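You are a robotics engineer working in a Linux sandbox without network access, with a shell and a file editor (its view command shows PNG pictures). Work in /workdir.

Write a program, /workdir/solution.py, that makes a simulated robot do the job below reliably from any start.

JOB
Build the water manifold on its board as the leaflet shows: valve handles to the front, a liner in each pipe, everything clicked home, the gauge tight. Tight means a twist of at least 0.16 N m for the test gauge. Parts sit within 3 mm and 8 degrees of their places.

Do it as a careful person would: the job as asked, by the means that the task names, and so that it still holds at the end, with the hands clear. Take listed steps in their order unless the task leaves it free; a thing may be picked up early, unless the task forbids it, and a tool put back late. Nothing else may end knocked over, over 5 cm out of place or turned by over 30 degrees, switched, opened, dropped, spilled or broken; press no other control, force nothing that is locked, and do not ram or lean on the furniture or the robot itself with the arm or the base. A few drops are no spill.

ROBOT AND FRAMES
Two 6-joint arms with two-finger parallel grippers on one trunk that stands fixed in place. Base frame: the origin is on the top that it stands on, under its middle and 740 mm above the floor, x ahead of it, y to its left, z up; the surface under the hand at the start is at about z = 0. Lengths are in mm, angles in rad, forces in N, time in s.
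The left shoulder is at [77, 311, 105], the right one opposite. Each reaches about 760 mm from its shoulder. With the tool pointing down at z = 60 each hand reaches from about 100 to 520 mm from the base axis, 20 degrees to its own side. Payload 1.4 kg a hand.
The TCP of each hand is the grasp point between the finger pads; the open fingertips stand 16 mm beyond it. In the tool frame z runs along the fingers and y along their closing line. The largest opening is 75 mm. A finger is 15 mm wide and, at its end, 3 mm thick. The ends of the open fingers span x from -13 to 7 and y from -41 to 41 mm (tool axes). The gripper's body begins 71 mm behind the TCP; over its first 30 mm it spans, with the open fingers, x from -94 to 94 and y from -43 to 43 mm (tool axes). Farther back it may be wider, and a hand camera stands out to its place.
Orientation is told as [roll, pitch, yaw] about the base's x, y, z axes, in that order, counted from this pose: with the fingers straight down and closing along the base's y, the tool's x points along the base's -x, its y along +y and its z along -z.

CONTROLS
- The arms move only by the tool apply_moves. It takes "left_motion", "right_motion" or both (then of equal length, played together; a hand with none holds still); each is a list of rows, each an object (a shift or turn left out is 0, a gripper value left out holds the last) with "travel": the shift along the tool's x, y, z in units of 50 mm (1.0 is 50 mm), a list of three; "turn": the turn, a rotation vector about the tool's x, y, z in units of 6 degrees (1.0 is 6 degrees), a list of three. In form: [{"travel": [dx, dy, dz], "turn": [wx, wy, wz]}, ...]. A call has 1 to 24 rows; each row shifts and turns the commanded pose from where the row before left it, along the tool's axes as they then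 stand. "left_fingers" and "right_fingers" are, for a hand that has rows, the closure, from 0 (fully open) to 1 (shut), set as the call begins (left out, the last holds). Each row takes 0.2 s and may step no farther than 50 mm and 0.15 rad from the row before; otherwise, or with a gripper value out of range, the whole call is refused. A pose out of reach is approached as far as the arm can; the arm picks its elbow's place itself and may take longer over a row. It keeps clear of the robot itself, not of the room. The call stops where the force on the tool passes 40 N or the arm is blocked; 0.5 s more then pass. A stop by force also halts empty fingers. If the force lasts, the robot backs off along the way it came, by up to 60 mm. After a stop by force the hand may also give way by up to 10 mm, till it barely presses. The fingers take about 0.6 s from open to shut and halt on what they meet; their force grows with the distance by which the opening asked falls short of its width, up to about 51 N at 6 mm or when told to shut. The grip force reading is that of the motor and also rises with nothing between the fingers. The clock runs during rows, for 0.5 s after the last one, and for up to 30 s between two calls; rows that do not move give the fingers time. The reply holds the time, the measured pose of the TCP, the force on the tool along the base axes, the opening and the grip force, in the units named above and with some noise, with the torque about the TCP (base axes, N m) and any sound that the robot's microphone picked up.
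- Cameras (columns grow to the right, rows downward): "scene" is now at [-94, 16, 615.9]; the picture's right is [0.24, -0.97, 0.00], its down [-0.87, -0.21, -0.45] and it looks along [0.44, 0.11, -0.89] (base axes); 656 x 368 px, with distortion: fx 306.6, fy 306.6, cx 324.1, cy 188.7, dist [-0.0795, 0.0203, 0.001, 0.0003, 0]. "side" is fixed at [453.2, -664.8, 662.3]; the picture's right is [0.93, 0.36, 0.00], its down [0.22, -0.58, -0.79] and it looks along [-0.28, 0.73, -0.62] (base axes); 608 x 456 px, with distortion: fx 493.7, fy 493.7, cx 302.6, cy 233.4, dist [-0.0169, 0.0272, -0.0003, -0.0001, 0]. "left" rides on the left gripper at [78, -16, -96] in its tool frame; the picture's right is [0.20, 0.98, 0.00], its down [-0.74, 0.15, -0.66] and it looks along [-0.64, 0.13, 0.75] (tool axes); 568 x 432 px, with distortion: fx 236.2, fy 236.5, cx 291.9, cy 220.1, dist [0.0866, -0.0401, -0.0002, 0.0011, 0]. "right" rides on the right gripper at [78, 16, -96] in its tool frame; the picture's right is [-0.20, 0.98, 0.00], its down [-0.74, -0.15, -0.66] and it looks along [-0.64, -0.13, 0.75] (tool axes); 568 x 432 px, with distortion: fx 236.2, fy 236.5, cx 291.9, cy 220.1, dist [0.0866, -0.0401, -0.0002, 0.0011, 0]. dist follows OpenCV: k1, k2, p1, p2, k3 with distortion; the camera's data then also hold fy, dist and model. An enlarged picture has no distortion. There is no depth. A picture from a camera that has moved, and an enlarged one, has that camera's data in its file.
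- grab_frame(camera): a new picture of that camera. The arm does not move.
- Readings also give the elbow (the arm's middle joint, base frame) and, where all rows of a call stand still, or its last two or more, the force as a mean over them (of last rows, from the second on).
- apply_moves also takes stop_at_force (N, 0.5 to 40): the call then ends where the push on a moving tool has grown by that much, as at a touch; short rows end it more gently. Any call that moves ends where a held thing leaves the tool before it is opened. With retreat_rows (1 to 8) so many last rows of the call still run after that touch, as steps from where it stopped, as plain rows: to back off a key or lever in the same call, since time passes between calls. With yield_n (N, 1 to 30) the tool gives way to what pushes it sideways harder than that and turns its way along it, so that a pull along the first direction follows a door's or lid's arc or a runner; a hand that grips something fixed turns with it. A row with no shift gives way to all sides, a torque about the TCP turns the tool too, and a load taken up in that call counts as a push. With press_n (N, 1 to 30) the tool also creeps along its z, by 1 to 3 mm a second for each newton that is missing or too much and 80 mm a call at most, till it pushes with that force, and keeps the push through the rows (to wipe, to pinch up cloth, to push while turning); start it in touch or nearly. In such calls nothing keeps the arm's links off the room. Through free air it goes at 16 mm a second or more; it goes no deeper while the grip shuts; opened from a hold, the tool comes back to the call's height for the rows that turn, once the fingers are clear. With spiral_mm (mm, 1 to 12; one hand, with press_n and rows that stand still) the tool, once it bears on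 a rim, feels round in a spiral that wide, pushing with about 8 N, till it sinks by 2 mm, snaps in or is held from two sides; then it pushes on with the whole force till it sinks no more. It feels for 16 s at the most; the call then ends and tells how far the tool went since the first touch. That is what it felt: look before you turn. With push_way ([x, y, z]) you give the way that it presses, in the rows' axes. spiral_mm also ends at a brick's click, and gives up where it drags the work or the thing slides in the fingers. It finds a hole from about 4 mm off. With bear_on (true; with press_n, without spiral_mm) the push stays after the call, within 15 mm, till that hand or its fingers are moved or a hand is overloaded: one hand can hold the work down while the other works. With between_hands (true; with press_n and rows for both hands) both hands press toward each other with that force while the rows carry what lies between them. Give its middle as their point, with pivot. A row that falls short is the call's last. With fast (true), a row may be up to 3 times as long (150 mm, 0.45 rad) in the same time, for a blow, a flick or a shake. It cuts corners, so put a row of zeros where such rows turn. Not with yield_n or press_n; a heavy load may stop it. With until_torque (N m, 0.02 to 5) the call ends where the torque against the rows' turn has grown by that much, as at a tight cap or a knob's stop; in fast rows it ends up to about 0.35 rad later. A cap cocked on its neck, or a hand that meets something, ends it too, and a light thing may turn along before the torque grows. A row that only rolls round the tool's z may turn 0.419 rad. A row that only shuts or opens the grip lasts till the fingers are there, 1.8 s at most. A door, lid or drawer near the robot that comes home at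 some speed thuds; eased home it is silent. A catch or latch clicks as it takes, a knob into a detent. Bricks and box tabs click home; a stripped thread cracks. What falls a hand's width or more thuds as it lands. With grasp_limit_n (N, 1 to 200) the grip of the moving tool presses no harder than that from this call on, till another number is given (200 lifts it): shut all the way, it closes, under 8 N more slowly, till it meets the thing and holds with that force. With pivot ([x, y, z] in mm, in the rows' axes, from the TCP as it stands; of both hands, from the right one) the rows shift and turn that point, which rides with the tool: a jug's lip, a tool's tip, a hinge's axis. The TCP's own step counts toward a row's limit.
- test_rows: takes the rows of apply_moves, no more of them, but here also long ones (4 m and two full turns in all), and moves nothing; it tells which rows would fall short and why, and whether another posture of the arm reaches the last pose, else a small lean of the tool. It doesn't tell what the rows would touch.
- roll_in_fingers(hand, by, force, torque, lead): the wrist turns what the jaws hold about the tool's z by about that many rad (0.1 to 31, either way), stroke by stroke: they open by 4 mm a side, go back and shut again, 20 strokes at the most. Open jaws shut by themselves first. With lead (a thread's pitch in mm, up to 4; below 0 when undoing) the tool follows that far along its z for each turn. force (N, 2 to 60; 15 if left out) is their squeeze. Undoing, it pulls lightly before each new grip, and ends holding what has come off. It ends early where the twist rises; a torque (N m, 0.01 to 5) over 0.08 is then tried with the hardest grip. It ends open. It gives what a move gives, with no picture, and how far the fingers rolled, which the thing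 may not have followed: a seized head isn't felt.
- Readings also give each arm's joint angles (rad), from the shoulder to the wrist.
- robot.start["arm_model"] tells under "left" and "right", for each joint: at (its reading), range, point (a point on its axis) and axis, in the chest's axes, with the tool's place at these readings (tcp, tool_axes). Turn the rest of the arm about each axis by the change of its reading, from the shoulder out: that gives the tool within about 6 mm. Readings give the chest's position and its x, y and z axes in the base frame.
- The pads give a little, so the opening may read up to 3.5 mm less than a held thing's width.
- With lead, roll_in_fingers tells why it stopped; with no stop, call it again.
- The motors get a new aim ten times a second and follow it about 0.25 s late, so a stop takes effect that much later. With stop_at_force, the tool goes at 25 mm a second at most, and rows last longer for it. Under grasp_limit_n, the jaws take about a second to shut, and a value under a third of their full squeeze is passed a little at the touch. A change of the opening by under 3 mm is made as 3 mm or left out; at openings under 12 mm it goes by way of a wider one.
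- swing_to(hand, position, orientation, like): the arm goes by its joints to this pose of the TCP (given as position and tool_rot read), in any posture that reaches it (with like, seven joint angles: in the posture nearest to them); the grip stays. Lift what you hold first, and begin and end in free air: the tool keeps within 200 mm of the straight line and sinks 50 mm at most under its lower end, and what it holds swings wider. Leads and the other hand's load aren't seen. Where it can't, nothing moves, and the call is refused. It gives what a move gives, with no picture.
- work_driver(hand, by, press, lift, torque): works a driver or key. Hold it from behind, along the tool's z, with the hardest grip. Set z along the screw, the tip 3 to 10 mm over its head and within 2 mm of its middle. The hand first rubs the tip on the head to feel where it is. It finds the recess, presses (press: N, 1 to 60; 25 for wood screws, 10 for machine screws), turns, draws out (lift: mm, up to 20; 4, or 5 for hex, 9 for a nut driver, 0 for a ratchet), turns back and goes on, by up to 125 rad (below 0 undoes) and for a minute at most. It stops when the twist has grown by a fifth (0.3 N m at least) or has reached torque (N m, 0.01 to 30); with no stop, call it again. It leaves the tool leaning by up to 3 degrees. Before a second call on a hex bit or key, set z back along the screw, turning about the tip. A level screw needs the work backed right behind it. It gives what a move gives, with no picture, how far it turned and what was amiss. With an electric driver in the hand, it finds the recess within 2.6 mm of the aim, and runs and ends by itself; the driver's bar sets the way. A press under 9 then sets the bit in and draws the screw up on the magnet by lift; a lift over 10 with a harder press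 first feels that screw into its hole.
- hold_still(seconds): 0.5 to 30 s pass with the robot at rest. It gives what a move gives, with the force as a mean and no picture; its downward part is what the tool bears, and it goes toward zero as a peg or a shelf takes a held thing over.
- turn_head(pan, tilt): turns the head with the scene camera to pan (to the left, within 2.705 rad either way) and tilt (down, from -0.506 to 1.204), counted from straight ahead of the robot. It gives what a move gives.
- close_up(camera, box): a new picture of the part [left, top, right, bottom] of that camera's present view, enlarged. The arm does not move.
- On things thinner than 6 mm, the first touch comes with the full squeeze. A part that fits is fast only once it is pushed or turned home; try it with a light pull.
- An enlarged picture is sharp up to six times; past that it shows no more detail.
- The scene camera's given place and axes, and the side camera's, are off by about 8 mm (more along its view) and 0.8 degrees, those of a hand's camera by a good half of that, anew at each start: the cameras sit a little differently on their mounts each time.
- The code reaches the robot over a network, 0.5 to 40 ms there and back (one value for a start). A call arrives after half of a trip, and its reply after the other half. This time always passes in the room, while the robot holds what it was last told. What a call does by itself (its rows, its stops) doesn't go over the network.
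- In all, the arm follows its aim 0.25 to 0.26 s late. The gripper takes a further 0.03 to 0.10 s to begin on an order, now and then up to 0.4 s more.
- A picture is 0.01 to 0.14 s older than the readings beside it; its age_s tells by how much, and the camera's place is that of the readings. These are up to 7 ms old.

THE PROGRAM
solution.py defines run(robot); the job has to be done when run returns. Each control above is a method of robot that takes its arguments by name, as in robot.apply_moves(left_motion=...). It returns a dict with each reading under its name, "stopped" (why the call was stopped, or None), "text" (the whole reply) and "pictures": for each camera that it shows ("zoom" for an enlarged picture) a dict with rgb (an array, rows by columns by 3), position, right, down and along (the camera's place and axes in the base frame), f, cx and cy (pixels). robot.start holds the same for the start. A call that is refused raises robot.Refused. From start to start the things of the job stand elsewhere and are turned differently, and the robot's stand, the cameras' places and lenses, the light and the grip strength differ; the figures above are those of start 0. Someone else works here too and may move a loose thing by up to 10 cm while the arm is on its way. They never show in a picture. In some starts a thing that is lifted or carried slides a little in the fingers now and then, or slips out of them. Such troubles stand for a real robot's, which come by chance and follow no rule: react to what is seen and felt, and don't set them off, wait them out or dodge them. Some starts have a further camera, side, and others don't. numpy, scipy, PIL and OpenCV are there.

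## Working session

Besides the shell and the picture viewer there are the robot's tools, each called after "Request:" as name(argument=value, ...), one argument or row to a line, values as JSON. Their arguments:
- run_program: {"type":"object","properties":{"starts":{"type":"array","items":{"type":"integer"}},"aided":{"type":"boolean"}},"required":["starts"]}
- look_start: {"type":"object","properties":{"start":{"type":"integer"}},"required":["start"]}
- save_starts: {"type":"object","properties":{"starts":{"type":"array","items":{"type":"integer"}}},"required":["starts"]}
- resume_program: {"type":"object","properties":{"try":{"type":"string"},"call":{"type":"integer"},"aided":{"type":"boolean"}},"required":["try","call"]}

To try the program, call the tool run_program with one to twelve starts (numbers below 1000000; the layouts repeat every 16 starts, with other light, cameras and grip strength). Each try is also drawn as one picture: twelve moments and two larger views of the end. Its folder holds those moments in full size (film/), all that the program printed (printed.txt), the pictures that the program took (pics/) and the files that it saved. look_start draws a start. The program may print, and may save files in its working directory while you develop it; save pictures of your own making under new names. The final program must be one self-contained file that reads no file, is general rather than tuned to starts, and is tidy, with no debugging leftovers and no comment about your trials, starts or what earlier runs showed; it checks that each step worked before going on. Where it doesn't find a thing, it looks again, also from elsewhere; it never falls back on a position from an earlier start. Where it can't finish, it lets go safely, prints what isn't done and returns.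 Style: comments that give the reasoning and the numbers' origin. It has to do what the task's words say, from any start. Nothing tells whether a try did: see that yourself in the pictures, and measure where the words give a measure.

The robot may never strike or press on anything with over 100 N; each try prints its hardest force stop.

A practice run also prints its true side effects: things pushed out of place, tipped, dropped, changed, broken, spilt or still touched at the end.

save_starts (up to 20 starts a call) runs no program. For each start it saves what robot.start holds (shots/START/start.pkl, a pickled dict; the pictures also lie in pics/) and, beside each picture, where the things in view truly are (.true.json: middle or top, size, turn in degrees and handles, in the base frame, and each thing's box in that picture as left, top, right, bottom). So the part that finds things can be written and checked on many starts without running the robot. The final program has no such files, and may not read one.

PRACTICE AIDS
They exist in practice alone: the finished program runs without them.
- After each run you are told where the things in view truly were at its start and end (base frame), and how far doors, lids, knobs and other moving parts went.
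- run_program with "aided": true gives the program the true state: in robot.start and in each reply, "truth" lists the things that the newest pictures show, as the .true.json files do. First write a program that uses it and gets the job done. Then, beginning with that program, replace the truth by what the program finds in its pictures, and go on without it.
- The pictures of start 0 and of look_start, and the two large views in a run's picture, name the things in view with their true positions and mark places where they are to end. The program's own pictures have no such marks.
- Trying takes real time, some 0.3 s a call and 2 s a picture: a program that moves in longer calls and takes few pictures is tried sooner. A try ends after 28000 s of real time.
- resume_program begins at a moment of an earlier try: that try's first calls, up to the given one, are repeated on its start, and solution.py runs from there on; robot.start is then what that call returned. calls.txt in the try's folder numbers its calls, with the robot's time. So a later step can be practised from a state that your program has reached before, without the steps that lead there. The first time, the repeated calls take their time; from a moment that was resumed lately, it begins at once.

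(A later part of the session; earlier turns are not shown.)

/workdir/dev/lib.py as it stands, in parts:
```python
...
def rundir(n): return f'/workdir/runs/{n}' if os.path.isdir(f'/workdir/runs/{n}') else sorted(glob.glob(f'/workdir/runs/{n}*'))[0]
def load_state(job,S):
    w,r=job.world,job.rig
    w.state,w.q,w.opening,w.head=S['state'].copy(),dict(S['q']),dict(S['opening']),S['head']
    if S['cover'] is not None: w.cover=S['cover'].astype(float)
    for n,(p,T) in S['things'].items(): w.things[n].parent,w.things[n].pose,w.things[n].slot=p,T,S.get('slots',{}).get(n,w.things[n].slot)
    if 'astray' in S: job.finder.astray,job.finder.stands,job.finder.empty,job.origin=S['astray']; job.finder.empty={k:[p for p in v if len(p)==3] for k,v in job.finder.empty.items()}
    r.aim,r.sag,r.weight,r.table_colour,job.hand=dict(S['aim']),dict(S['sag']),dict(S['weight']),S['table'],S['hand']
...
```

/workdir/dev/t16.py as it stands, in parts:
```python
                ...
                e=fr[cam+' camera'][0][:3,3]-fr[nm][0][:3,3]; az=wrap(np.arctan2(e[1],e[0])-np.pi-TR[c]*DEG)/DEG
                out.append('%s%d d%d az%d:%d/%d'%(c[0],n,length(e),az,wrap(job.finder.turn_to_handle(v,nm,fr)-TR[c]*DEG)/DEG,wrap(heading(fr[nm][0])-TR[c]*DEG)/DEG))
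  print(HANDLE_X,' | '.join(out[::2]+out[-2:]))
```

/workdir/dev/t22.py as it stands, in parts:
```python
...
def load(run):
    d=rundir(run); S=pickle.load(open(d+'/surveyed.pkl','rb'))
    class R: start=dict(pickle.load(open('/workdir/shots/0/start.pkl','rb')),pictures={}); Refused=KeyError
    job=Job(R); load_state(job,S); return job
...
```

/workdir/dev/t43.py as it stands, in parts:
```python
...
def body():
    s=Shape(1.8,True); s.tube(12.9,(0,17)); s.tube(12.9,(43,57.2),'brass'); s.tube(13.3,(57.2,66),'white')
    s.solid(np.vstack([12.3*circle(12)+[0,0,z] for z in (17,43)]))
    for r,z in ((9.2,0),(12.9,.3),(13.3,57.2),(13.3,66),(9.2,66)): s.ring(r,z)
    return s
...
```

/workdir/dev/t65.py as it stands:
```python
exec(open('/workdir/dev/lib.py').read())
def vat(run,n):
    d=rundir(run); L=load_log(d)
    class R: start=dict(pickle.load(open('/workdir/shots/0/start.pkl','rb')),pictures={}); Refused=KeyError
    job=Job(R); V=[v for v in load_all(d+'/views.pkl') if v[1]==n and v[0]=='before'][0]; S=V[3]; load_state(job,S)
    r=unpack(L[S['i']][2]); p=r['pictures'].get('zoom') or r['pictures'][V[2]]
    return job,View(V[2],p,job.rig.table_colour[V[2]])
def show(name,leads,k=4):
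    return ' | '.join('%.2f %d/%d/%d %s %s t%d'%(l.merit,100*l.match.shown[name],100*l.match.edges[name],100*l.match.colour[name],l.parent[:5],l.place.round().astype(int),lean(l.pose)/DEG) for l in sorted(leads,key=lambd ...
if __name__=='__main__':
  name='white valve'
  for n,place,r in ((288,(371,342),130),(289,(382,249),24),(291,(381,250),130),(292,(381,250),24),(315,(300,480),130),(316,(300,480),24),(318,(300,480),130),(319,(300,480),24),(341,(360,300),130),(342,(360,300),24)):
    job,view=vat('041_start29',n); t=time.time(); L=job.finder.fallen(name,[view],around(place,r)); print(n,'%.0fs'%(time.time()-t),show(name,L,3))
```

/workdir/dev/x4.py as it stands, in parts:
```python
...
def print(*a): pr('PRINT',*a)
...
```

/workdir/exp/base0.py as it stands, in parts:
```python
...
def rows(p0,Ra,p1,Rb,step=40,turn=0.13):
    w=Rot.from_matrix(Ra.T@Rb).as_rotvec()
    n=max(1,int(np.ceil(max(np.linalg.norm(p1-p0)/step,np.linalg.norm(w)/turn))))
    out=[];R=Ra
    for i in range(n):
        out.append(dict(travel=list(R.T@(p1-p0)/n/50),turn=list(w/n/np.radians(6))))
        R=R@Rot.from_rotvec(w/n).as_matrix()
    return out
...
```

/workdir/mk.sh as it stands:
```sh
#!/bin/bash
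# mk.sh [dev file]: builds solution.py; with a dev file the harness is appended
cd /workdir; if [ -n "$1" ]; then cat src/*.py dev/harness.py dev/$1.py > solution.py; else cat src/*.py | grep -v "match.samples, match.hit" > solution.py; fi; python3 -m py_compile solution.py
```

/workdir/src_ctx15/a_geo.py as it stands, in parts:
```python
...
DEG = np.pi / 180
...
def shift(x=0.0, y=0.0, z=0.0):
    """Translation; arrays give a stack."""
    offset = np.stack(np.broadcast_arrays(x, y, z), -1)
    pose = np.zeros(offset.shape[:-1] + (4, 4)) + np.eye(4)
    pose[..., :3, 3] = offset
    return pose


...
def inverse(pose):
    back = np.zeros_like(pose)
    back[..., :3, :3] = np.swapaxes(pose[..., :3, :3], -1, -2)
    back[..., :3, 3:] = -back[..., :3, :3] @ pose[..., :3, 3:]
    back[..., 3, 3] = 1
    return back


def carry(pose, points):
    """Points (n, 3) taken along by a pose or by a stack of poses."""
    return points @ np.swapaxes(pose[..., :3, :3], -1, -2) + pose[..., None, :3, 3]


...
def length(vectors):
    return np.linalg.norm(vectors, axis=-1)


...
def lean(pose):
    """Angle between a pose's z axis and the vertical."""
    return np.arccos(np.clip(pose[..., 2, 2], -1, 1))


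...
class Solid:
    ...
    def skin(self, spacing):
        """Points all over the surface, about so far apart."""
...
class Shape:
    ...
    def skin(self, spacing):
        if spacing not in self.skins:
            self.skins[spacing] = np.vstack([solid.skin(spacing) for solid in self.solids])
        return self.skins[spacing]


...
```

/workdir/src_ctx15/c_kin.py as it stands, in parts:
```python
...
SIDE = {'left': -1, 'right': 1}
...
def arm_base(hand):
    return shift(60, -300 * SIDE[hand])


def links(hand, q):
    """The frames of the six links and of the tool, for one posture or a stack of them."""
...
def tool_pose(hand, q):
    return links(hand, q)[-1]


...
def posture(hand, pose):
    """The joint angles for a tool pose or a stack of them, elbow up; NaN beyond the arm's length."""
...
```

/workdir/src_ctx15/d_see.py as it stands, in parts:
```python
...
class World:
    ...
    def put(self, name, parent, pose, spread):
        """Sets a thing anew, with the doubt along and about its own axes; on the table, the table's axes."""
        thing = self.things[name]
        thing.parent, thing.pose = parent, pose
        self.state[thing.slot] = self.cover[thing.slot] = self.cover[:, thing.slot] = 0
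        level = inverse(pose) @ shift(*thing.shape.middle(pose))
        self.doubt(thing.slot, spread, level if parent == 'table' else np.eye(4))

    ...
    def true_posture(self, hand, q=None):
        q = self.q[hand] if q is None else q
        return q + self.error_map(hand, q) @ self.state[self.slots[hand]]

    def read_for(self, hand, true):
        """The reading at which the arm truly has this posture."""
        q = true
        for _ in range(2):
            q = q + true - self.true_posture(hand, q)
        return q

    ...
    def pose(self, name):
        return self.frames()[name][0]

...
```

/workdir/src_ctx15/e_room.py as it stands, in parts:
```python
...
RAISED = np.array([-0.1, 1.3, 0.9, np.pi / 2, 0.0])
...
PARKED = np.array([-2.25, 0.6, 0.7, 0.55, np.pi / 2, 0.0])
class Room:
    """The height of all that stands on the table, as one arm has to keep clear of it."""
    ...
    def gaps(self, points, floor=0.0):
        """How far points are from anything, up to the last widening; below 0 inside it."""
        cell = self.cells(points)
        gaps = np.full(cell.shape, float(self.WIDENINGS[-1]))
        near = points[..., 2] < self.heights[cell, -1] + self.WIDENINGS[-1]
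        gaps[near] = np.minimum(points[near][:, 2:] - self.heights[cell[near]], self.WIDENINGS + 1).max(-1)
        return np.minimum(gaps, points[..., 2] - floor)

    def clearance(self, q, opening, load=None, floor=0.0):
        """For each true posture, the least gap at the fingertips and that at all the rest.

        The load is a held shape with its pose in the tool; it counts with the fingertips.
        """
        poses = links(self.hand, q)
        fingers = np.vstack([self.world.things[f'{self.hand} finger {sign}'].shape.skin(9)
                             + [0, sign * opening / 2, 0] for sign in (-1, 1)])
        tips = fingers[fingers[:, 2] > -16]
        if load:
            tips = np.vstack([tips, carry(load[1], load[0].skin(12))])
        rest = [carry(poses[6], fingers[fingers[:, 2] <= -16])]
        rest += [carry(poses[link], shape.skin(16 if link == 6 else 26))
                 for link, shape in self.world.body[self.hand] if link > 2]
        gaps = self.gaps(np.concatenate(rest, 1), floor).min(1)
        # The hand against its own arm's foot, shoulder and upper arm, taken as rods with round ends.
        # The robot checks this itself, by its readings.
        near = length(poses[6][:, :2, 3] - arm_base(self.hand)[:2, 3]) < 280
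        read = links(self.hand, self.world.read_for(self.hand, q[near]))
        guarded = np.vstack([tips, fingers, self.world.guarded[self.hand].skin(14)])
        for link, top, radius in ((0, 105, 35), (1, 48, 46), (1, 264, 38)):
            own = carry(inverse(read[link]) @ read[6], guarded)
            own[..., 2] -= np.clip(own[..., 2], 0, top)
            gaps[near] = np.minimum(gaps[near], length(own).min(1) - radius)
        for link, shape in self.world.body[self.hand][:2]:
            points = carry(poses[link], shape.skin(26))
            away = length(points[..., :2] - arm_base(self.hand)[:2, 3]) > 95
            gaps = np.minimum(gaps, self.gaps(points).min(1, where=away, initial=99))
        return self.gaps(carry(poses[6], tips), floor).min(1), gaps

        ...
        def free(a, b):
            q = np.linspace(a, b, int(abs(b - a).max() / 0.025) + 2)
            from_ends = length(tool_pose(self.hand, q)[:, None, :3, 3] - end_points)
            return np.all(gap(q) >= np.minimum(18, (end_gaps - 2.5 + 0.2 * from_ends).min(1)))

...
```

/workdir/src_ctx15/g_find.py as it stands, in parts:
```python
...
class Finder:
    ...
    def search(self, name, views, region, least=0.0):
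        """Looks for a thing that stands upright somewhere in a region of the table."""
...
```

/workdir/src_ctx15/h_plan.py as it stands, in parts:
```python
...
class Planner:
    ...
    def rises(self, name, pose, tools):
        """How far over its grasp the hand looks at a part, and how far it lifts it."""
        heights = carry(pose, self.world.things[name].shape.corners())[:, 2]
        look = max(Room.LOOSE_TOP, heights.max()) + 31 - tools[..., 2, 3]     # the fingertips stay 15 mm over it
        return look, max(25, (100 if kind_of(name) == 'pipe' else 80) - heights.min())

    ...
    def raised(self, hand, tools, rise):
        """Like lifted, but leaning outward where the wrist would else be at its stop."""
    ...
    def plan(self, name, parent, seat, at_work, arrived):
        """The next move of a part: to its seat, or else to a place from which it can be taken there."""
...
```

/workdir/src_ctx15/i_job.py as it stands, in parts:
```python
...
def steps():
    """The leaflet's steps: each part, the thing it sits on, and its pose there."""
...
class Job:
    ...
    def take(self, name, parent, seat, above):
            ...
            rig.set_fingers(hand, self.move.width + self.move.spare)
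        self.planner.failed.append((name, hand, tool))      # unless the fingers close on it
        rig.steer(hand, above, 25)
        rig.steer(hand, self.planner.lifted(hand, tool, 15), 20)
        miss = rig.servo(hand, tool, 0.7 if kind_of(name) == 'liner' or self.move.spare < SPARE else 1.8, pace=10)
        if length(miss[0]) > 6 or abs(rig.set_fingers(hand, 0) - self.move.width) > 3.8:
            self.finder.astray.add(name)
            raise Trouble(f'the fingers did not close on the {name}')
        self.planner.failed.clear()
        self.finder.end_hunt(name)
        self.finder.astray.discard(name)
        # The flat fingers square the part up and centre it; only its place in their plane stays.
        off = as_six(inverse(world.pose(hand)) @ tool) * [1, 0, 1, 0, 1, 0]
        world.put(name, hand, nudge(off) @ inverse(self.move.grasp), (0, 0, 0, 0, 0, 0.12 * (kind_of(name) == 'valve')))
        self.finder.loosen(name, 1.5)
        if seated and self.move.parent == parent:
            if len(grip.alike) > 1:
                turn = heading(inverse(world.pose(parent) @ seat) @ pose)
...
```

```bash
cd /workdir && export OMP_NUM_THREADS=1 && cat > dev/t105.py <<'EOF'
__name__='x'
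exec(open('/workdir/dev/t65.py').read())
import re
from scipy.optimize import minimize, least_squares
out=pickle.load(open('/workdir/runs/061_start222/rows.pkl','rb'))
w=World()
def first(T,t):
    m=re.search(r"row (\d+): the arm would meet.*?short by ([\d.]+)",t)
    return (None,0) if not m else (int(m[1]),float(m[2]))
fingers = np.vstack([w.things[f'right finger {sign}'].shape.skin(5)+ [0, sign * 39 / 2, 0] for sign in (-1, 1)])
B=np.array([60,-300,0.])
hit=[];free=[]
for h,tag,T,t in out:
    if h=='right' and tag[2]==0: continue
    n,s=first(T,t)
    if n is None: free.append((h,tag,T[-1]))
    elif n>6: hit.append((h,tag,shift(z=min(s,5)*0.8)@T[n-1]))
print(len(hit),len(free))
def gap(p,T):
    P=abs(carry(T,fingers)-B); d=np.maximum(P-[p[0],p[1],p[2]],0)
    return length(d).min()-p[3]
sel=[e for e in hit if e[0]=='right' and 50<=abs(e[1][0]) and e[2][2,3]<66]
for p0 in ([0,100,10,40],[30,100,20,10]):
    r=least_squares(lambda p:[gap(p,e[2]) for e in sel]+[min(0,gap(p,e[2])) for e in free],p0,loss='soft_l1',bounds=(0,200))
    print(r.x.round(1),np.round(r.fun[:len(sel)],0).astype(int).tolist(),'free',np.sort(r.fun[len(sel):])[:5].round(1))
p=r.x
print('left hand')
for h,tag,T in hit:
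    if h=='left':
        q=posture(h,T); P=links(h,q); g=np.vstack([carry(T,fingers),carry(T,w.guarded[h].skin(6))])-B
        d=length(g[:,:2]); k=d.argmin(); gb=carry(T,w.body[h][-1][1].skin(6))-B; kb=length(gb[:,:2]).argmin()
        print(tag,'z %.0f plate %.0f'%(T[2,3],gap(p,T)),'axis %.0f'%d[k],g[k].round().astype(int),'cam %.0f'%length(gb[kb,:2]),gb[kb].round().astype(int))
print([ (e[1]) for e in free if e[0]=='left'][:5], sum(e[0]=='left' for e in free))
EOF
python3 dev/t105.py | cut -c1-260 | head -90
```

```text
187 226
[ 0.  67.3 39.1 48. ] [-1, -2, 0, -1, -1, -1, -2, 0, -1, -1, -1, -2, -2, -1, -1, -1, -2, -2, -1, 0, -2, 7, -2, 0, 17, 5, 1, 3, 1, 2, 1, 2, 1, 2, 1, 1, 1, 2, 4, 0, 0, 3, 3, 1, -1, 1, -1, 0, 0, 0, 0, -2, -1, 0] free [0. 0. 0. 0. 0.]
[ 0.  67.4 38.6 48.1] [-1, -2, 0, -1, -1, -1, -2, 0, -1, -1, -1, -2, -2, -1, -1, -1, -2, -2, -1, 0, -2, 7, -2, 0, 17, 5, 1, 3, 1, 2, 1, 2, 1, 2, 1, 1, 1, 2, 4, 0, 0, 3, 3, 1, -1, 1, 0, 0, 0, 0, 0, -2, -1, 0] free [0. 0. 0. 0. 0.]
left hand
(70, -240, 30, -60) z 83 plate -19 axis 2 [  1   2 191] cam 95 [-16  94 196]
(70, -240, 30, -90) z 74 plate -27 axis 9 [  3   8 173] cam 102 [  4 102 187]
(70, -240, 30, -120) z 74 plate -27 axis 5 [  3   4 173] cam 100 [ 36  94 187]
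(70, -240, 45, -60) z 74 plate -28 axis 22 [-15  16 181] cam 121 [-30 118 172]
(70, -240, 45, -90) z 74 plate -26 axis 36 [  3  36 183] cam 130 [  4 130 172]
(70, -240, 45, -120) z 74 plate -26 axis 33 [ 17  28 183] cam 128 [ 50 118 172]
(70, -220, 30, -60) z 69 plate -33 axis 13 [ -2  13 166] cam 115 [-16 114 182]
(70, -220, 30, -90) z 69 plate -28 axis 29 [  3  28 168] cam 122 [  4 122 182]
(70, -220, 30, -120) z 69 plate -22 axis 23 [ 13  19 168] cam 119 [ 36 114 182]
(70, -220, 45, -60) z 68 plate -33 axis 39 [-15  36 176] cam 141 [-30 138 166]
(70, -220, 45, -90) z 68 plate -30 axis 56 [  3  56 177] cam 150 [  4 150 166]
(70, -220, 45, -120) z 69 plate -23 axis 50 [ 26  42 178] cam 146 [ 50 138 167]
(70, -200, 30, -60) z 69 plate -25 axis 33 [ -2  33 166] cam 135 [-16 134 182]
(70, -200, 30, -90) z 69 plate -18 axis 48 [  3  48 168] cam 142 [  4 142 182]
(70, -200, 30, -120) z 69 plate -16 axis 39 [ 22  33 166] cam 138 [ 36 134 182]
(70, -200, 45, -60) z 68 plate -25 axis 58 [-15  56 176] cam 160 [-30 158 166]
(70, -200, 45, -90) z 69 plate -17 axis 76 [  3  76 178] cam 170 [  4 170 167]
(70, -200, 45, -120) z 69 plate -16 axis 66 [ 35  56 176] cam 165 [ 50 158 167]
(70, -180, 30, -60) z 69 plate -11 axis 53 [ -2  53 166] cam 154 [-16 154 182]
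(70, -180, 30, -90) z 64 plate -3 axis 68 [  3  68 163] cam 162 [  4 162 177]
(70, -180, 30, -120) z 68 plate -5 axis 57 [ 22  53 165] cam 158 [ 36 154 181]
(70, -180, 45, -60) z 69 plate -11 axis 77 [-15  76 176] cam 180 [-30 178 167]
(70, -180, 45, -90) z 64 plate -4 axis 96 [  3  96 173] cam 190 [  4 190 162]
(70, -180, 45, -120) z 68 plate -5 axis 84 [ 35  76 176] cam 185 [ 50 178 166]
(70, -160, 30, -60) z 42 plate 0 axis 73 [ -2  73 140] cam 174 [-16 174 155]
(70, -160, 30, -120) z 19 plate 2 axis 76 [ 22  73 116] cam 177 [ 36 174 132]
(70, -160, 45, -60) z 39 plate 2 axis 97 [-15  96 146] cam 200 [-30 198 137]
(70, -160, 45, -90) z 34 plate 12 axis 116 [  3 116 143] cam 210 [  4 210 132]
(70, -140, 30, -60) z 54 plate 23 axis 93 [ -2  93 151] cam 194 [-16 194 167]
(70, -140, 45, -90) z 37 plate 31 axis 136 [  3 136 146] cam 230 [  4 230 136]
(90, -240, 30, -60) z 78 plate -22 axis 12 [ 10   6 188] cam 94 [  4  94 191]
(90, -240, 30, -90) z 74 plate -27 axis 9 [ -3   8 173] cam 105 [ 24 102 187]
(90, -240, 30, -120) z 69 plate -31 axis 15 [  7  13 168] cam 109 [ 54  95 182]
(90, -240, 45, -60) z 74 plate -24 axis 17 [  5  16 181] cam 118 [-10 118 172]
(90, -240, 45, -90) z 74 plate -26 axis 36 [ -3  36 183] cam 132 [ 24 130 172]
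(90, -240, 45, -120) z 68 plate -32 axis 43 [ 21  37 177] cam 137 [ 68 119 166]
(90, -220, 30, -60) z 69 plate -30 axis 22 [ 18  13 166] cam 114 [  4 114 182]
(90, -220, 30, -90) z 69 plate -29 axis 29 [ -3  28 168] cam 125 [ 24 122 182]
(90, -220, 30, -120) z 69 plate -24 axis 33 [ 17  28 168] cam 127 [ 56 114 182]
(90, -220, 45, -60) z 68 plate -28 axis 36 [  5  36 176] cam 138 [-10 138 166]
(90, -220, 45, -90) z 68 plate -30 axis 56 [ -3  56 177] cam 152 [ 24 150 166]
(90, -220, 45, -120) z 68 plate -24 axis 60 [ 31  52 177] cam 154 [ 70 138 166]
(90, -200, 30, -60) z 69 plate -21 axis 37 [ 18  33 166] cam 134 [  4 134 182]
(90, -200, 30, -90) z 69 plate -18 axis 48 [ -3  48 168] cam 144 [ 24 142 182]
(90, -200, 30, -120) z 69 plate -9 axis 50 [ 23  44 168] cam 145 [ 56 134 182]
(90, -200, 45, -60) z 68 plate -22 axis 56 [  5  56 176] cam 158 [-10 158 166]
(90, -200, 45, -90) z 68 plate -18 axis 76 [ -3  76 177] cam 172 [ 24 170 166]
(90, -200, 45, -120) z 69 plate -9 axis 77 [ 37  68 178] cam 173 [ 70 158 167]
(90, -180, 30, -60) z 69 plate -7 axis 56 [ 18  53 166] cam 154 [  4 154 182]
(90, -180, 30, -90) z 64 plate -4 axis 68 [ -3  68 163] cam 164 [ 24 162 177]
(90, -180, 30, -120) z 33 plate 1 axis 67 [ 42  53 130] cam 164 [ 56 154 146]
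(90, -180, 45, -60) z 69 plate -7 axis 76 [  5  76 176] cam 178 [-10 178 167]
(90, -180, 45, -90) z 67 plate -3 axis 96 [-14  95 175] cam 192 [ 24 190 166]
(90, -160, 30, -60) z 28 plate 0 axis 75 [ 18  73 125] cam 174 [  4 174 141]
(90, -160, 45, -60) z 39 plate 5 axis 96 [  5  96 146] cam 198 [-10 198 137]
(90, -140, 30, -60) z 54 plate 25 axis 94 [ 18  93 151] cam 194 [  4 194 167]
(110, -240, 30, -60) z 69 plate -13 axis 29 [ 25  15 159] cam 96 [ 24  94 182]
(110, -240, 30, -90) z 69 plate -17 axis 10 [  6   8 166] cam 111 [ 44 102 182]
(110, -240, 30, -120) z 69 plate -16 axis 25 [ 11  23 168] cam 119 [ 66 100 182]
(110, -240, 45, -60) z 68 plate -12 axis 29 [ 25  16 176] cam 118 [ 10 118 166]
(110, -240, 45, -90) z 68 plate -17 axis 35 [  6  35 176] cam 137 [ 44 130 166]
(110, -240, 45, -120) z 68 plate -17 axis 53 [ 25  46 177] cam 147 [ 80 124 166]
(110, -220, 30, -60) z 69 plate -13 axis 39 [ 35  19 164] cam 116 [ 24 114 182]
(110, -220, 30, -90) z 69 plate -15 axis 28 [  6  28 166] cam 130 [ 44 122 182]
(110, -220, 30, -120) z 69 plate -13 axis 43 [ 21  37 168] cam 136 [ 66 120 182]
(110, -220, 45, -60) z 69 plate -12 axis 44 [ 25  36 176] cam 138 [ 10 138 167]
(110, -220, 45, -90) z 68 plate -16 axis 55 [  6  55 176] cam 156 [ 44 150 166]
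(110, -220, 45, -120) z 68 plate -13 axis 70 [ 35  61 177] cam 164 [ 80 144 166]
(110, -200, 30, -60) z 69 plate -8 axis 50 [ 38  33 166] cam 136 [ 24 134 182]
(110, -200, 30, -90) z 69 plate -8 axis 48 [  6  48 166] cam 149 [ 44 142 182]
(110, -200, 30, -120) z 64 plate -3 axis 60 [ 27  53 163] cam 154 [ 76 134 177]
(110, -200, 45, -60) z 69 plate -8 axis 61 [ 25  56 176] cam 158 [ 10 158 167]
(110, -200, 45, -90) z 69 plate -7 axis 75 [  6  75 176] cam 176 [ 44 170 167]
(110, -200, 45, -120) z 64 plate -4 axis 87 [ 41  77 173] cam 182 [ 90 158 162]
(110, -180, 30, -60) z 48 plate -0 axis 65 [ 38  53 145] cam 155 [ 24 154 161]
(110, -180, 30, -90) z 49 plate 0 axis 68 [  6  68 146] cam 168 [ 44 162 162]
(110, -180, 45, -60) z 48 plate -0 axis 80 [ 25  76 156] cam 178 [ 10 178 146]
(110, -180, 45, -90) z 59 plate 1 axis 95 [  6  95 166] cam 195 [ 44 190 157]
(110, -160, 45, -60) z 39 plate 13 axis 99 [ 25  96 146] cam 198 [ 10 198 137]
(110, -140, 30, -60) z 7 plate 18 axis 100 [ 38  93 105] cam 195 [ 24 194 120]
(130, -240, 30, -60) z 44 plate -7 axis 47 [ 41  23 137] cam 103 [ 44  94 157]
(130, -240, 30, -90) z 49 plate -2 axis 27 [ 26   8 146] cam 121 [ 64 102 162]
(130, -240, 30, -120) z 59 plate -2 axis 35 [ 16  32 158] cam 131 [ 86 100 172]
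(130, -240, 45, -60) z 49 plate -10 axis 47 [ 41  22 159] cam 121 [ 30 118 147]
(130, -240, 45, -90) z 52 plate -2 axis 43 [ 26  35 160] cam 145 [ 64 130 151]
(130, -240, 45, -120) z 58 plate -2 axis 63 [ 29  55 167] cam 159 [100 124 156]
```

```bash
cd /workdir && f(){ awk -v a=$2 -v b=$3 '$1>=a && $1<=b' runs/$1/out.txt | sed 's/  */ /g' | cut -c1-170 | grep -v " push " | head -${4:-22}; echo .....; }; f 060_start221 583 606; f 060_start222 919 942; f 060_start221 712 735 26
```

```text
587 799 fit right strain 2.6 bar 8/96/51; blue valve 58/76/82; blue pipe 35/91/83; white valve 91/75/95; white pipe 54/95/69; white liner 27/85/87; orange valve 40/91/86;
587 799 HOME orange liner off [ 0.2 0.1 0.8 -2. 8.6 0. ] 
587 799 == checkpoint orange liner done
587 799 plan red cap right 7.02 pitch 15 table 
589 806 fit right strain 1.6 pipe rack 36/80/90; liner rack 71/96/96; red cap 100/69/89; blue cap 100/65/95; white cap 100/79/75
589 806 fit right strain 0.2 red cap 100/70/91
589 806 plan red cap right 7.08 pitch 15 table 
593 814 PRINT Trying again: the fingers did not close on the red cap.
595 818 == checkpoint red cap backed off
595 818 plan red cap left 8.87 pitch 50 red pipe 
601 847 fit left strain 3.5 red cap 100/14/18
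601 847 fit left strain 0.0 
601 847 fit left strain 1.7 red cap 92/84/94
602 847 fit left strain 0.0 
602 847 fit left strain 0.7 red cap 98/90/91
602 847 inspected red cap ('table', array([ 184., -258., 15.]), 'tilt 1') cpu 110
602 847 plan red cap left 5.49 pitch 45 red pipe 
604 851 fit left strain 0.8 red cap 100/81/82
604 851 fit left strain 0.0 
604 851 fit left strain 0.5 red cap 100/81/82
605 851 fit left strain 0.0 
605 851 fit left strain 0.9 red cap 100/89/82
.....
923 1181 fit right strain 2.0 blue valve 54/91/86; blue pipe 37/94/96; blue cap 67/89/83; white valve 54/88/85; white pipe 36/91/73; white cap 100/91/93; orange valve 29/
923 1181 HOME white cap off [ 0.1 -0. 0.6 3.8 -2.2 -0. ] 
923 1181 == checkpoint white cap done
923 1181 plan orange cap right 1.92 pitch 20 orange pipe 
925 1185 fit right strain 2.1 pipe rack 92/93/96; liner rack 94/96/97; orange cap 100/83/86
925 1185 fit right strain 0.6 orange cap 100/84/85
925 1185 plan orange cap right 1.95 pitch 20 orange pipe 
929 1190 PRINT Trying again: the fingers did not close on the orange cap.
931 1194 == checkpoint orange cap backed off
931 1194 plan orange cap right 2.57 pitch 20 orange pipe 
933 1196 fit right strain 2.4 board 14/58/50; pipe rack 74/95/96; liner rack 98/98/97; second clamp 52/79/96; orange cap 100/13/17
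933 1196 fit right strain 2.2 board 14/63/50; pipe rack 74/94/96; liner rack 98/98/97; second clamp 52/77/96
933 1196 fit right strain 1.0 orange cap 100/13/17
933 1196 fit right strain 0.0 
933 1196 fit right strain 0.9 orange cap 90/33/65
933 1196 fit right strain 0.9 orange cap 89/27/54
933 1196 fit right strain 1.7 orange cap 90/33/65
933 1196 fit right strain 0.9 orange cap 81/12/67
933 1196 fit right strain 0.9 orange cap 100/27/47
933 1196 fit right strain 0.7 orange cap 91/43/59
933 1196 fit right strain 2.2 orange cap 86/33/61
933 1196 fit right strain 1.4 orange cap 91/47/71
.....
714 970 lowered off [-0.4 -0.6 1.5 -9.7 0.9 -1.8]
718 974 >> apply_moves heard: snap
719 975 pressed 1
724 980 fit left strain 2.6 board 10/77/81; bar 5/85/51; pipe rack 40/93/94; liner rack 22/83/87; second clamp 54/79/82; blue valve 6/88/83; blue pipe 9/85/78; blue cap 5
724 980 HOME white cap off [0. 0. 0.9 2. 3.1 0. ] 
724 980 == checkpoint white cap done
724 980 plan orange cap left 4.31 pitch 20 orange pipe 
724 980 PRINT Trying again: the left arm has no free way.
726 984 == checkpoint orange cap backed off
726 984 plan orange cap right 5.02 pitch 25 orange pipe 
732 1007 fit right strain 2.9 board 21/86/92; bar 15/97/90; orange valve 49/67/86; orange cap 100/77/80
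732 1007 fit right strain 0.2 orange cap 100/78/77
732 1007 plan orange cap right 4.17 pitch 25 orange pipe 
.....
```

```bash
cd /workdir && export OMP_NUM_THREADS=1 && cat dev/ed.py | head -20 && python3 - <<'EOF'
import re
p='src/e_room.py'; s=open(p).read()
old="""            gaps[near] = np.minimum(gaps[near], length(own).min(1) - radius)
"""
new=old+"""        # It also keeps the fingers off a rod that lies along the plate under each arm, mapped with test_rows.
        for arm in SIDE:
            near = length(poses[6][:, :2, 3] - arm_base(arm)[:2, 3]) < 200
            tools = tool_pose(self.hand, self.world.read_for(self.hand, q[near]))
            off = carry(inverse(arm_base(arm) @ shift(z=39)) @ tools, fingers)
            off[..., 1] -= np.clip(off[..., 1], -67, 67)
            gaps[near] = np.minimum(gaps[near], length(off).min(1) - 47)
"""
assert s.count(old)==1; open(p,'w').write(s.replace(old,new))
p='src/i_job.py'; s=open(p).read()
old="        self.planner.failed.clear()\n"
new="        self.planner.failed = [entry for entry in self.planner.failed if entry[0] != name]\n"
assert s.count(old)==1; open(p,'w').write(s.replace(old,new))
EOF
grep -n "def load_state" -A14 dev/lib.py | head -24; ls runs/060_start222/state_8* runs/060_start219/state_6* runs/060_start221/state_[57]*
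```

```text
def _p(f): return '/workdir/'+f if '.' in f else '/workdir/src/'+f+'.py'
def sub(f,a,b,n=1):
    f=_p(f); s=open(f).read(); assert s.count(a)>=1,(f,a); open(f,'w').write(s.replace(a,b) if n==0 else s.replace(a,b,n))
def between(f,a,b,new):
    f=_p(f); s=open(f).read(); i=s.index(a); j=s.index(b,i) if b else len(s); open(f,'w').write(s[:i]+new+s[j:])
50:def load_state(job,S):
51-    w,r=job.world,job.rig
52-    w.state,w.q,w.opening,w.head=S['state'].copy(),dict(S['q']),dict(S['opening']),S['head']
53-    if S['cover'] is not None: w.cover=S['cover'].astype(float)
54-    for n,(p,T) in S['things'].items(): w.things[n].parent,w.things[n].pose,w.things[n].slot=p,T,S.get('slots',{}).get(n,w.things[n].slot)
55-    if 'astray' in S: job.finder.astray,job.finder.stands,job.finder.empty,job.origin=S['astray']; job.finder.empty={k:[p for p in v if len(p)==3] for k,v in job.finder.empty.items()}
56-    r.aim,r.sag,r.weight,r.table_colour,job.hand=dict(S['aim']),dict(S['sag']),dict(S['weight']),S['table'],S['hand']
57-def load_all(f):
58-    L=[]
59-    with open(f,'rb') as f:
60-        while True:
61-            try: L.append(pickle.load(f))
62-            except EOFError: return L
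63-def job_at(run,n):
64-    d=rundir(run); L=load_log(d)
runs/060_start219/state_606.pkl
runs/060_start219/state_622.pkl
runs/060_start219/state_638.pkl
runs/060_start219/state_666.pkl
runs/060_start219/state_678.pkl
runs/060_start219/state_686.pkl
runs/060_start219/state_693.pkl
runs/060_start221/state_507.pkl
runs/060_start221/state_516.pkl
runs/060_start221/state_533.pkl
runs/060_start221/state_542.pkl
runs/060_start221/state_559.pkl
runs/060_start221/state_571.pkl
runs/060_start221/state_587.pkl
runs/060_start221/state_595.pkl
runs/060_start221/state_724.pkl
runs/060_start221/state_726.pkl
runs/060_start221/state_739.pkl
runs/060_start221/state_764.pkl
runs/060_start222/state_801.pkl
runs/060_start222/state_817.pkl
runs/060_start222/state_826.pkl
runs/060_start222/state_849.pkl
runs/060_start222/state_855.pkl
runs/060_start222/state_865.pkl
runs/060_start222/state_890.pkl
runs/060_start222/state_899.pkl
```

```bash
cd /workdir && export OMP_NUM_THREADS=1 && nproc && cat > dev/t106.py <<'EOF'
# plans for a cap near the right arm's foot, with and without the plate's guard
__name__='x'
exec(open('/workdir/dev/t65.py').read())
new=Room.clearance
ns=dict(globals()); exec(open('/workdir/src_ctx15/e_room.py').read(),ns); old=ns['Room'].clearance
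run,n,name=sys.argv[1],int(sys.argv[2]),sys.argv[3]+' cap'
S=pickle.load(open(rundir(run)+'/state_%03d.pkl'%n,'rb'))
class R: start=dict(pickle.load(open('/workdir/shots/0/start.pkl','rb')),pictures={}); Refused=KeyError
job=Job(R); load_state(job,S); w=job.world; _,parent,seat=[t for t in steps() if t[0]==name][0]
p0=w.pose(name).copy(); print(run,name,p0[:3,3].round())
def plate(m):
    f=np.vstack([w.things[f'{m.hand} finger {s}'].shape.skin(5)+[0,s*(m.width+m.spare)/2,0] for s in (-1,1)])
    T=tool_pose(m.hand,w.read_for(m.hand,posture(m.hand,w.pose(name)@m.grasp))); o=carry(inverse(arm_base('right')@shift(z=39))@T,f); o[:,1]-=np.clip(o[:,1],-67,67); return length(o).min()-48
for dx,dy in [(0,0),(-8,0),(-16,0),(10,0),(0,10),(0,-10),(-10,-10),(-10,10),(20,20),(20,-20)]:
    w.put(name,'table',shift(dx,dy)@p0,np.zeros(6)); line='%4d %4d'%(dx,dy)
    for f in (old,new):
        Room.clearance=f
        try:
            m=job.planner.plan(name,parent,seat,job.hand,False); pose=w.pose(name)
            above=job.planner.raised(m.hand,pose@m.grasp,job.planner.rises(name,pose,pose@m.grasp)[0])
            keep=dict(w.q); 
            for h in SIDE:
                if h!=m.hand: w.q[h]=PARKED
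            route=Room(w,m.hand).route(w.true_posture(m.hand),posture(m.hand,above),m.width+m.spare); w.q=keep
            line+=' | %5s %5.2f p%2d %-9s %s plate %3.0f route %s'%(m.hand,m.cost,180-lean(m.grasp)/DEG,m.parent,'look' if m.seat is None else 'take',plate(m),route and len(route))
        except Trouble as t: line+=' | '+str(t)
    print(line,flush=True)
EOF
(python3 dev/t106.py 060_start222 849 blue > /tmp/a1 2>&1 & python3 dev/t106.py 060_start219 678 blue > /tmp/a2 2>&1 & python3 dev/t106.py 060_start221 724 orange > /tmp/a3 2>&1 & python3 dev/t106.py 060_start221 587 red > /tmp/a4 2>&1 & wait); cat /tmp/a[1-4]
```

```text
1
060_start222 blue cap [ 116. -420.    0.]
   0    0 | right  1.87 p15 blue pipe take plate  -6 route 2 | right  2.23 p15 blue pipe take plate   7 route 2
  -8    0 | right  1.86 p15 blue pipe take plate -10 route 2 | right  3.76 p29 blue pipe take plate  16 route 2
 -16    0 | right  1.84 p15 blue pipe take plate -14 route 2 | right  4.10 p29 blue pipe take plate  13 route 2
  10    0 | right  1.89 p15 blue pipe take plate   0 route 2 | right  1.98 p15 blue pipe take plate  16 route 2
   0   10 | right  2.21 p15 blue pipe take plate -10 route 2 | right  3.02 p15 blue pipe take plate   4 route 2
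   0  -10 | right  1.84 p15 blue pipe take plate   1 route 2 | right  1.95 p15 blue pipe take plate  10 route 2
 -10  -10 | right  1.82 p15 blue pipe take plate  -3 route 2 | right  3.33 p15 blue pipe take plate   2 route 2
 -10   10 | right  2.39 p15 blue pipe take plate -17 route 2 | right  5.37 p29 blue pipe take plate  13 route 2
  20   20 | right  1.89 p15 blue pipe take plate  -1 route 2 | right  2.43 p15 blue pipe take plate   6 route 2
  20  -20 | right  1.79 p15 blue pipe take plate  24 route 2 | right  1.79 p15 blue pipe take plate  24 route 2
060_start219 blue cap [ 116. -187.   -0.]
   0    0 |  left  3.17 p30 blue pipe take plate   4 route 2 |  left  3.72 p35 blue pipe take plate  12 route 2
  -8    0 |  left  3.27 p35 blue pipe take plate  -4 route 2 |  left  4.80 p40 blue pipe take plate   8 route 2
 -16    0 |  left  3.25 p35 blue pipe take plate  -8 route 2 |  left  6.75 p40 blue pipe take plate   3 route 2
  10    0 |  left  2.83 p30 blue pipe take plate  10 route 2 |  left  2.89 p30 blue pipe take plate  10 route 2
   0   10 |  left  2.90 p30 blue pipe take plate  13 route 2 |  left  2.90 p30 blue pipe take plate  13 route 3
   0  -10 |  left  3.56 p35 blue pipe take plate  -2 route 3 |  left  5.73 p40 blue pipe take plate   5 route 2
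 -10  -10 |  left  3.92 p40 blue pipe take plate -13 route 2 | right  7.45 p15 table     take plate  16 route 2
 -10   10 |  left  3.19 p35 blue pipe take plate   4 route 2 |  left  3.50 p35 blue pipe take plate  10 route 2
  20   20 |  left  2.20 p20 blue pipe take plate  18 route 2 |  left  2.20 p20 blue pipe take plate  18 route 2
  20  -20 |  left  3.40 p35 blue pipe take plate   7 route 2 |  left  3.59 p35 blue pipe take plate  12 route 2
060_start221 orange cap [94.  8.  0.]
   0    0 |  left  4.31 p19 orange pipe take plate 167 route None |  left  4.31 p19 orange pipe take plate 167 route None
  -8    0 |  left  4.84 p24 orange pipe take plate 166 route None |  left  4.84 p24 orange pipe take plate 166 route None
 -16    0 |  left  5.15 p40 orange pipe take plate 157 route None |  left  5.15 p40 orange pipe take plate 157 route None
  10    0 |  left  2.19 p15 orange pipe take plate 143 route 2 |  left  2.19 p15 orange pipe take plate 143 route 2
   0   10 |  left  3.95 p19 orange pipe take plate 177 route None |  left  3.95 p19 orange pipe take plate 177 route None
   0  -10 | right  4.53 p24 orange pipe take plate 103 route 3 | right  4.53 p24 orange pipe take plate 103 route 2
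 -10  -10 | right  5.68 p24 orange pipe take plate  98 route 2 | right  5.68 p24 orange pipe take plate  98 route 2
 -10   10 |  left  4.12 p24 orange pipe take plate 175 route None |  left  4.12 p24 orange pipe take plate 175 route None
  20   20 |  left  1.58 p15 orange pipe take plate 161 route 2 |  left  1.58 p15 orange pipe take plate 161 route 3
  20  -20 |  left  1.65 p15 orange pipe take plate 126 route 2 |  left  1.65 p15 orange pipe take plate 126 route 2
060_start221 red cap [ 137. -248.   -0.]
   0    0 | right  7.02 p15 table     take plate  19 route 2 | right  7.02 p15 table     take plate  19 route 2
  -8    0 | right  7.53 p19 table     take plate  11 route 2 | right  7.53 p19 table     take plate  11 route 2
 -16    0 | right  8.63 p24 table     take plate   4 route 2 | right  8.75 p24 table     take plate   4 route 2
  10    0 | right  6.74 p15 table     take plate  29 route 2 | right  6.74 p15 table     take plate  29 route 2
   0   10 |  left  6.65 p45 red pipe  take plate   3 route 3 | right  7.11 p19 table     take plate  19 route 2
   0  -10 | right  7.42 p24 table     take plate  16 route 2 | right  7.42 p24 table     take plate  16 route 2
 -10  -10 | right  8.65 p29 table     take plate   6 route 2 | right  8.68 p29 table     take plate   6 route 2
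 -10   10 |  left  6.87 p45 red pipe  take plate  -7 route 2 | right  7.95 p24 table     take plate   9 route 2
  20   20 |  left  5.03 p35 red pipe  take plate  21 route 3 |  left  5.03 p35 red pipe  take plate  21 route 3
  20  -20 | right  6.69 p15 table     take plate  34 route 2 | right  6.69 p15 table     take plate  34 route 2
```

```bash
cd /workdir && export OMP_NUM_THREADS=1 && cat > dev/t107.py <<'EOF'
# how many plans it takes till one has a free way, for a cap before the mast
__name__='x'
exec(open('/workdir/dev/t65.py').read())
run,n,name='060_start221',724,'orange cap'
S=pickle.load(open(rundir(run)+'/state_%03d.pkl'%n,'rb'))
class R: start=dict(pickle.load(open('/workdir/shots/0/start.pkl','rb')),pictures={}); Refused=KeyError
job=Job(R); load_state(job,S); w=job.world; _,parent,seat=[t for t in steps() if t[0]==name][0]
for x in (72,80,88,96):
  for y in (-25,-8,8,25):
    w.put(name,'table',shift(x,y),np.zeros(6)); line='%4d %4d'%(x,y); job.planner.failed=[]
    for k in range(6):
        try:
            m=job.planner.plan(name,parent,seat,job.hand,False); pose=w.pose(name)
            above=job.planner.raised(m.hand,pose@m.grasp,job.planner.rises(name,pose,pose@m.grasp)[0])
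            keep=dict(w.q)
            for h in SIDE:
                if h!=m.hand: w.q[h]=PARKED
            room=Room(w,m.hand); g=posture(m.hand,above); route=room.route(w.true_posture(m.hand),g,m.width+m.spare); gap=room.clearance(g[None],m.width+m.spare,None,66); w.q=keep
            line+=' | %s %.1f p%d %s gap %.0f/%.0f %s'%(m.hand[0],m.cost,180-lean(m.grasp)/DEG,m.parent[:5],gap[0][0],gap[1][0],route and len(route))
            if route: break
            job.planner.failed.append((name,m.hand,above))
        except Trouble as t: line+=' | '+str(t); break
    print(line,flush=True)
EOF
timeout 560 python3 dev/t107.py
```

```text
  72  -25 | r 5.4 p40 orang gap 15/15 2
  72   -8 | l 6.6 p35 orang gap 14/7 3
  72    8 | l 6.2 p40 orang gap 15/11 None | l 9.7 p40 orang gap 15/11 None | l 13.2 p40 orang gap 15/11 None | l 16.7 p40 orang gap 15/11 None | l 20.2 p40 orang gap 15/11 None | l 23.7 p40 orang gap 15/11 None
  72   25 | l 4.8 p40 orang gap 15/15 None | l 7.2 p29 orang gap 12/12 None | l 8.8 p40 orang gap 15/15 None | l 9.5 p50 orang gap 12/14 3
  80  -25 | l 4.8 p19 orang gap 15/11 5
  80   -8 | l 4.9 p35 orang gap 14/11 3
  80    8 | l 4.9 p35 orang gap 15/11 None | l 7.3 p29 orang gap 12/11 3
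  80   25 | l 4.5 p35 orang gap 15/11 None | l 5.2 p24 orang gap 15/11 3
  88  -25 | l 4.2 p29 orang gap 16/11 3
  88   -8 | l 4.2 p29 orang gap 14/11 3
  88    8 | l 4.1 p24 orang gap 15/16 None | r 5.0 p24 orang gap 15/21 3
  88   25 | l 4.4 p35 orang gap 15/11 3
  96  -25 | r 4.1 p24 orang gap 13/21 3
  96   -8 | r 4.3 p24 orang gap 16/28 3
  96    8 | l 4.1 p19 orang gap 15/15 None | l 4.7 p24 orang gap 13/21 2
  96   25 | l 3.0 p19 orang gap 14/21 3
```

```bash
cd /workdir && export OMP_NUM_THREADS=1 && cat > dev/t108.py <<'EOF'
__name__='x'
exec(open('/workdir/dev/t65.py').read())
run,n,name='060_start221',724,'orange cap'
S=pickle.load(open(rundir(run)+'/state_%03d.pkl'%n,'rb'))
class R: start=dict(pickle.load(open('/workdir/shots/0/start.pkl','rb')),pictures={}); Refused=KeyError
job=Job(R); load_state(job,S); w=job.world; _,parent,seat=[t for t in steps() if t[0]==name][0]
for x,y in ((94,8),(72,8)):
    w.put(name,'table',shift(x,y),np.zeros(6))
    m=job.planner.plan(name,parent,seat,job.hand,False); pose=w.pose(name); h=m.hand
    above=job.planner.raised(h,pose@m.grasp,job.planner.rises(name,pose,pose@m.grasp)[0])
    room=Room(w,h); g=posture(h,above); s=w.true_posture(h); op=m.width+m.spare
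    print(h,'goal',g.round(2),above[:3,3].round(),'start',s.round(2),w.pose(h)[:3,3].round())
    def show(tag,q):
        a,b=room.clearance(q,op,None,66); d=length(tool_pose(h,q)[:,:3,3]-above[:3,3])
        print(tag,' '.join('%d:%d/%d'%t for t in zip(d,a,b)))
    show('up   ',posture(h,shift(z=np.arange(0,200,15))@above))
    show('raised',posture(h,job.planner.raised(h,np.array([above]*12),np.arange(0,180,15))))
    show('to RAISED',np.linspace(g,np.r_[g[0],RAISED],14))
    show('to start',np.linspace(g,s,14))
    show('yaw  ',g-np.outer(np.arange(0,.5,.04),[1,0,0,0,0,0]))
    show('fwd up',posture(h,shift(np.arange(0,200,15)*.4,0,np.arange(0,200,15))@above))
EOF
python3 dev/t108.py
```

```text
left goal [ 1.14 -0.11  2.15  0.98  1.24  1.94] [94.  8. 97.] start [ 0.83 -0.02  1.42  1.4   1.59  0.06] [255.  90. 229.]
up    0:15/15 15:26/15 30:28/15 44:28/15 60:28/15 75:28/15 90:28/15 104:28/15 120:28/15 134:28/15 150:28/15 165:28/15 180:28/15 195:28/15
raised 0:15/15 15:26/15 30:28/15 44:28/15 60:28/15 75:28/15 90:28/15 104:28/15 120:28/15 135:28/15 149:28/15 164:28/11
to RAISED 0:15/15 20:28/7 41:28/-639 61:28/-631 81:28/-626 102:28/-624 123:28/-623 144:28/1 166:28/7 190:28/21 214:28/28 239:28/28 265:28/28 292:28/28
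to start 0:15/15 14:24/15 28:28/7 43:28/7 58:28/11 74:28/3 90:28/1 107:28/6 125:28/7 143:21/9 162:9/7 182:1/16 202:-1/28 223:11/28
yaw   0:15/15 11:15/11 23:15/14 35:15/3 46:15/-46 58:15/-74 70:15/-73 82:15/-78 93:15/-82 105:7/-84 116:-10/-93 128:-40/-97 139:-103/-99
fwd up 0:15/15 16:28/20 32:28/21 48:28/15 64:28/11 80:28/9 96:28/22 113:28/28 129:28/28 145:28/28 161:28/28 177:28/28 193:28/28 210:28/28
left goal [ 1.27  0.07  1.9   1.2   0.87 -1.63] [75.  9. 97.] start [ 0.83 -0.02  1.42  1.4   1.59  0.06] [255.  90. 229.]
up    0:15/11 15:21/11 29:21/11 45:21/11 60:21/11 75:21/11 90:21/11 104:21/11 120:21/11 135:21/11 150:21/11 165:21/11 179:21/11 194:21/11
raised 0:15/11 15:21/11 29:21/11 45:21/11 60:21/11 75:21/15 90:21/15 104:21/21 120:21/21 135:21/21 150:21/21 165:21/21
to RAISED 0:15/11 18:22/1 38:28/3 58:28/7 78:28/11 99:28/15 121:28/21 142:28/28 165:28/28 188:28/28 211:28/28 235:28/28 260:28/28 285:28/28
to start 0:15/11 19:21/7 39:28/5 59:28/7 78:28/5 97:28/7 116:28/9 134:22/15 152:21/11 169:11/7 186:5/7 203:-11/19 220:0/28 237:11/28
yaw   0:15/11 11:15/11 23:15/1 34:15/-4 46:15/-94 58:15/-97 69:15/-97 81:15/-100 92:15/-100 104:15/-84 115:15/-95 127:7/-95 138:1/-81/workdir/src/e_room.py:50: RuntimeWarning: invalid value encountered in cast
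  cell = np.clip(np.rint((points[..., :2] - self.CORNER) / self.CELL).astype(int), 0, [599, 999])
Traceback (most recent call last):
  File "/workdir/dev/t108.py", line 21, in <module>
    show('fwd up',posture(h,shift(np.arange(0,200,15)*.4,0,np.arange(0,200,15))@above))
    ~~~~^^^^^^^^^^^^^^^^^^^^^^^^^^^^^^^^^^^^^^^^^^^^^^^^^^^^^^^^^^^^^^^^^^^^^^^^^^^^^^^
  File "/workdir/dev/t108.py", line 15, in show
    print(tag,' '.join('%d:%d/%d'%t for t in zip(d,a,b)))
              ~~~~~~~~^^^^^^^^^^^^^^^^^^^^^^^^^^^^^^^^^^
  File "/workdir/dev/t108.py", line 15, in <genexpr>
    print(tag,' '.join('%d:%d/%d'%t for t in zip(d,a,b)))
                       ~~~~~~~~~~^~
ValueError: cannot convert float NaN to integer
```

```bash
cd /workdir && export OMP_NUM_THREADS=1 && sed -n 76,104p src/e_room.py && ./mk.sh && cp solution.py clean_062.py && rm -rf src_ctx16 && cp -r src src_ctx16 && diff clean_059.py solution.py; awk 'length>125' solution.py | wc -l
```

```text
        rest += [carry(poses[link], shape.skin(16 if link == 6 else 26))
                 for link, shape in self.world.body[self.hand] if link > 2]
        gaps = self.gaps(np.concatenate(rest, 1), floor).min(1)
        # The hand against its own arm's foot, shoulder and upper arm, taken as rods with round ends.
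        # The robot checks this itself, by its readings.
        near = length(poses[6][:, :2, 3] - arm_base(self.hand)[:2, 3]) < 280
        read = links(self.hand, self.world.read_for(self.hand, q[near]))
        guarded = np.vstack([tips, fingers, self.world.guarded[self.hand].skin(14)])
        for link, top, radius in ((0, 105, 35), (1, 48, 46), (1, 264, 38)):
            own = carry(inverse(read[link]) @ read[6], guarded)
            own[..., 2] -= np.clip(own[..., 2], 0, top)
            gaps[near] = np.minimum(gaps[near], length(own).min(1) - radius)
        # It also keeps the fingers off a rod that lies along the plate under each arm, mapped with test_rows.
        for arm in SIDE:
            near = length(poses[6][:, :2, 3] - arm_base(arm)[:2, 3]) < 200
            tools = tool_pose(self.hand, self.world.read_for(self.hand, q[near]))
            off = carry(inverse(arm_base(arm) @ shift(z=39)) @ tools, fingers)
            off[..., 1] -= np.clip(off[..., 1], -67, 67)
            gaps[near] = np.minimum(gaps[near], length(off).min(1) - 47)
        for link, shape in self.world.body[self.hand][:2]:
            points = carry(poses[link], shape.skin(26))
            away = length(points[..., :2] - arm_base(self.hand)[:2, 3]) > 95
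            gaps = np.minimum(gaps, self.gaps(points).min(1, where=away, initial=99))
        return self.gaps(carry(poses[6], tips), floor).min(1), gaps

    def route(self, start, goal, opening, load=None):
        """Postures that lead from start to goal in straight joint moves, or None.

        A moving arm strays by a centimetre or so, hence 18 mm of room, less only near the ends.
1183a1184,1190
>         # It also keeps the fingers off a rod that lies along the plate under each arm, mapped with test_rows.
>         for arm in SIDE:
>             near = length(poses[6][:, :2, 3] - arm_base(arm)[:2, 3]) < 200
>             tools = tool_pose(self.hand, self.world.read_for(self.hand, q[near]))
>             off = carry(inverse(arm_base(arm) @ shift(z=39)) @ tools, fingers)
>             off[..., 1] -= np.clip(off[..., 1], -67, 67)
>             gaps[near] = np.minimum(gaps[near], length(off).min(1) - 47)
2310c2317
<         self.planner.failed.clear()
---
>         self.planner.failed = [entry for entry in self.planner.failed if entry[0] != name]
5
```

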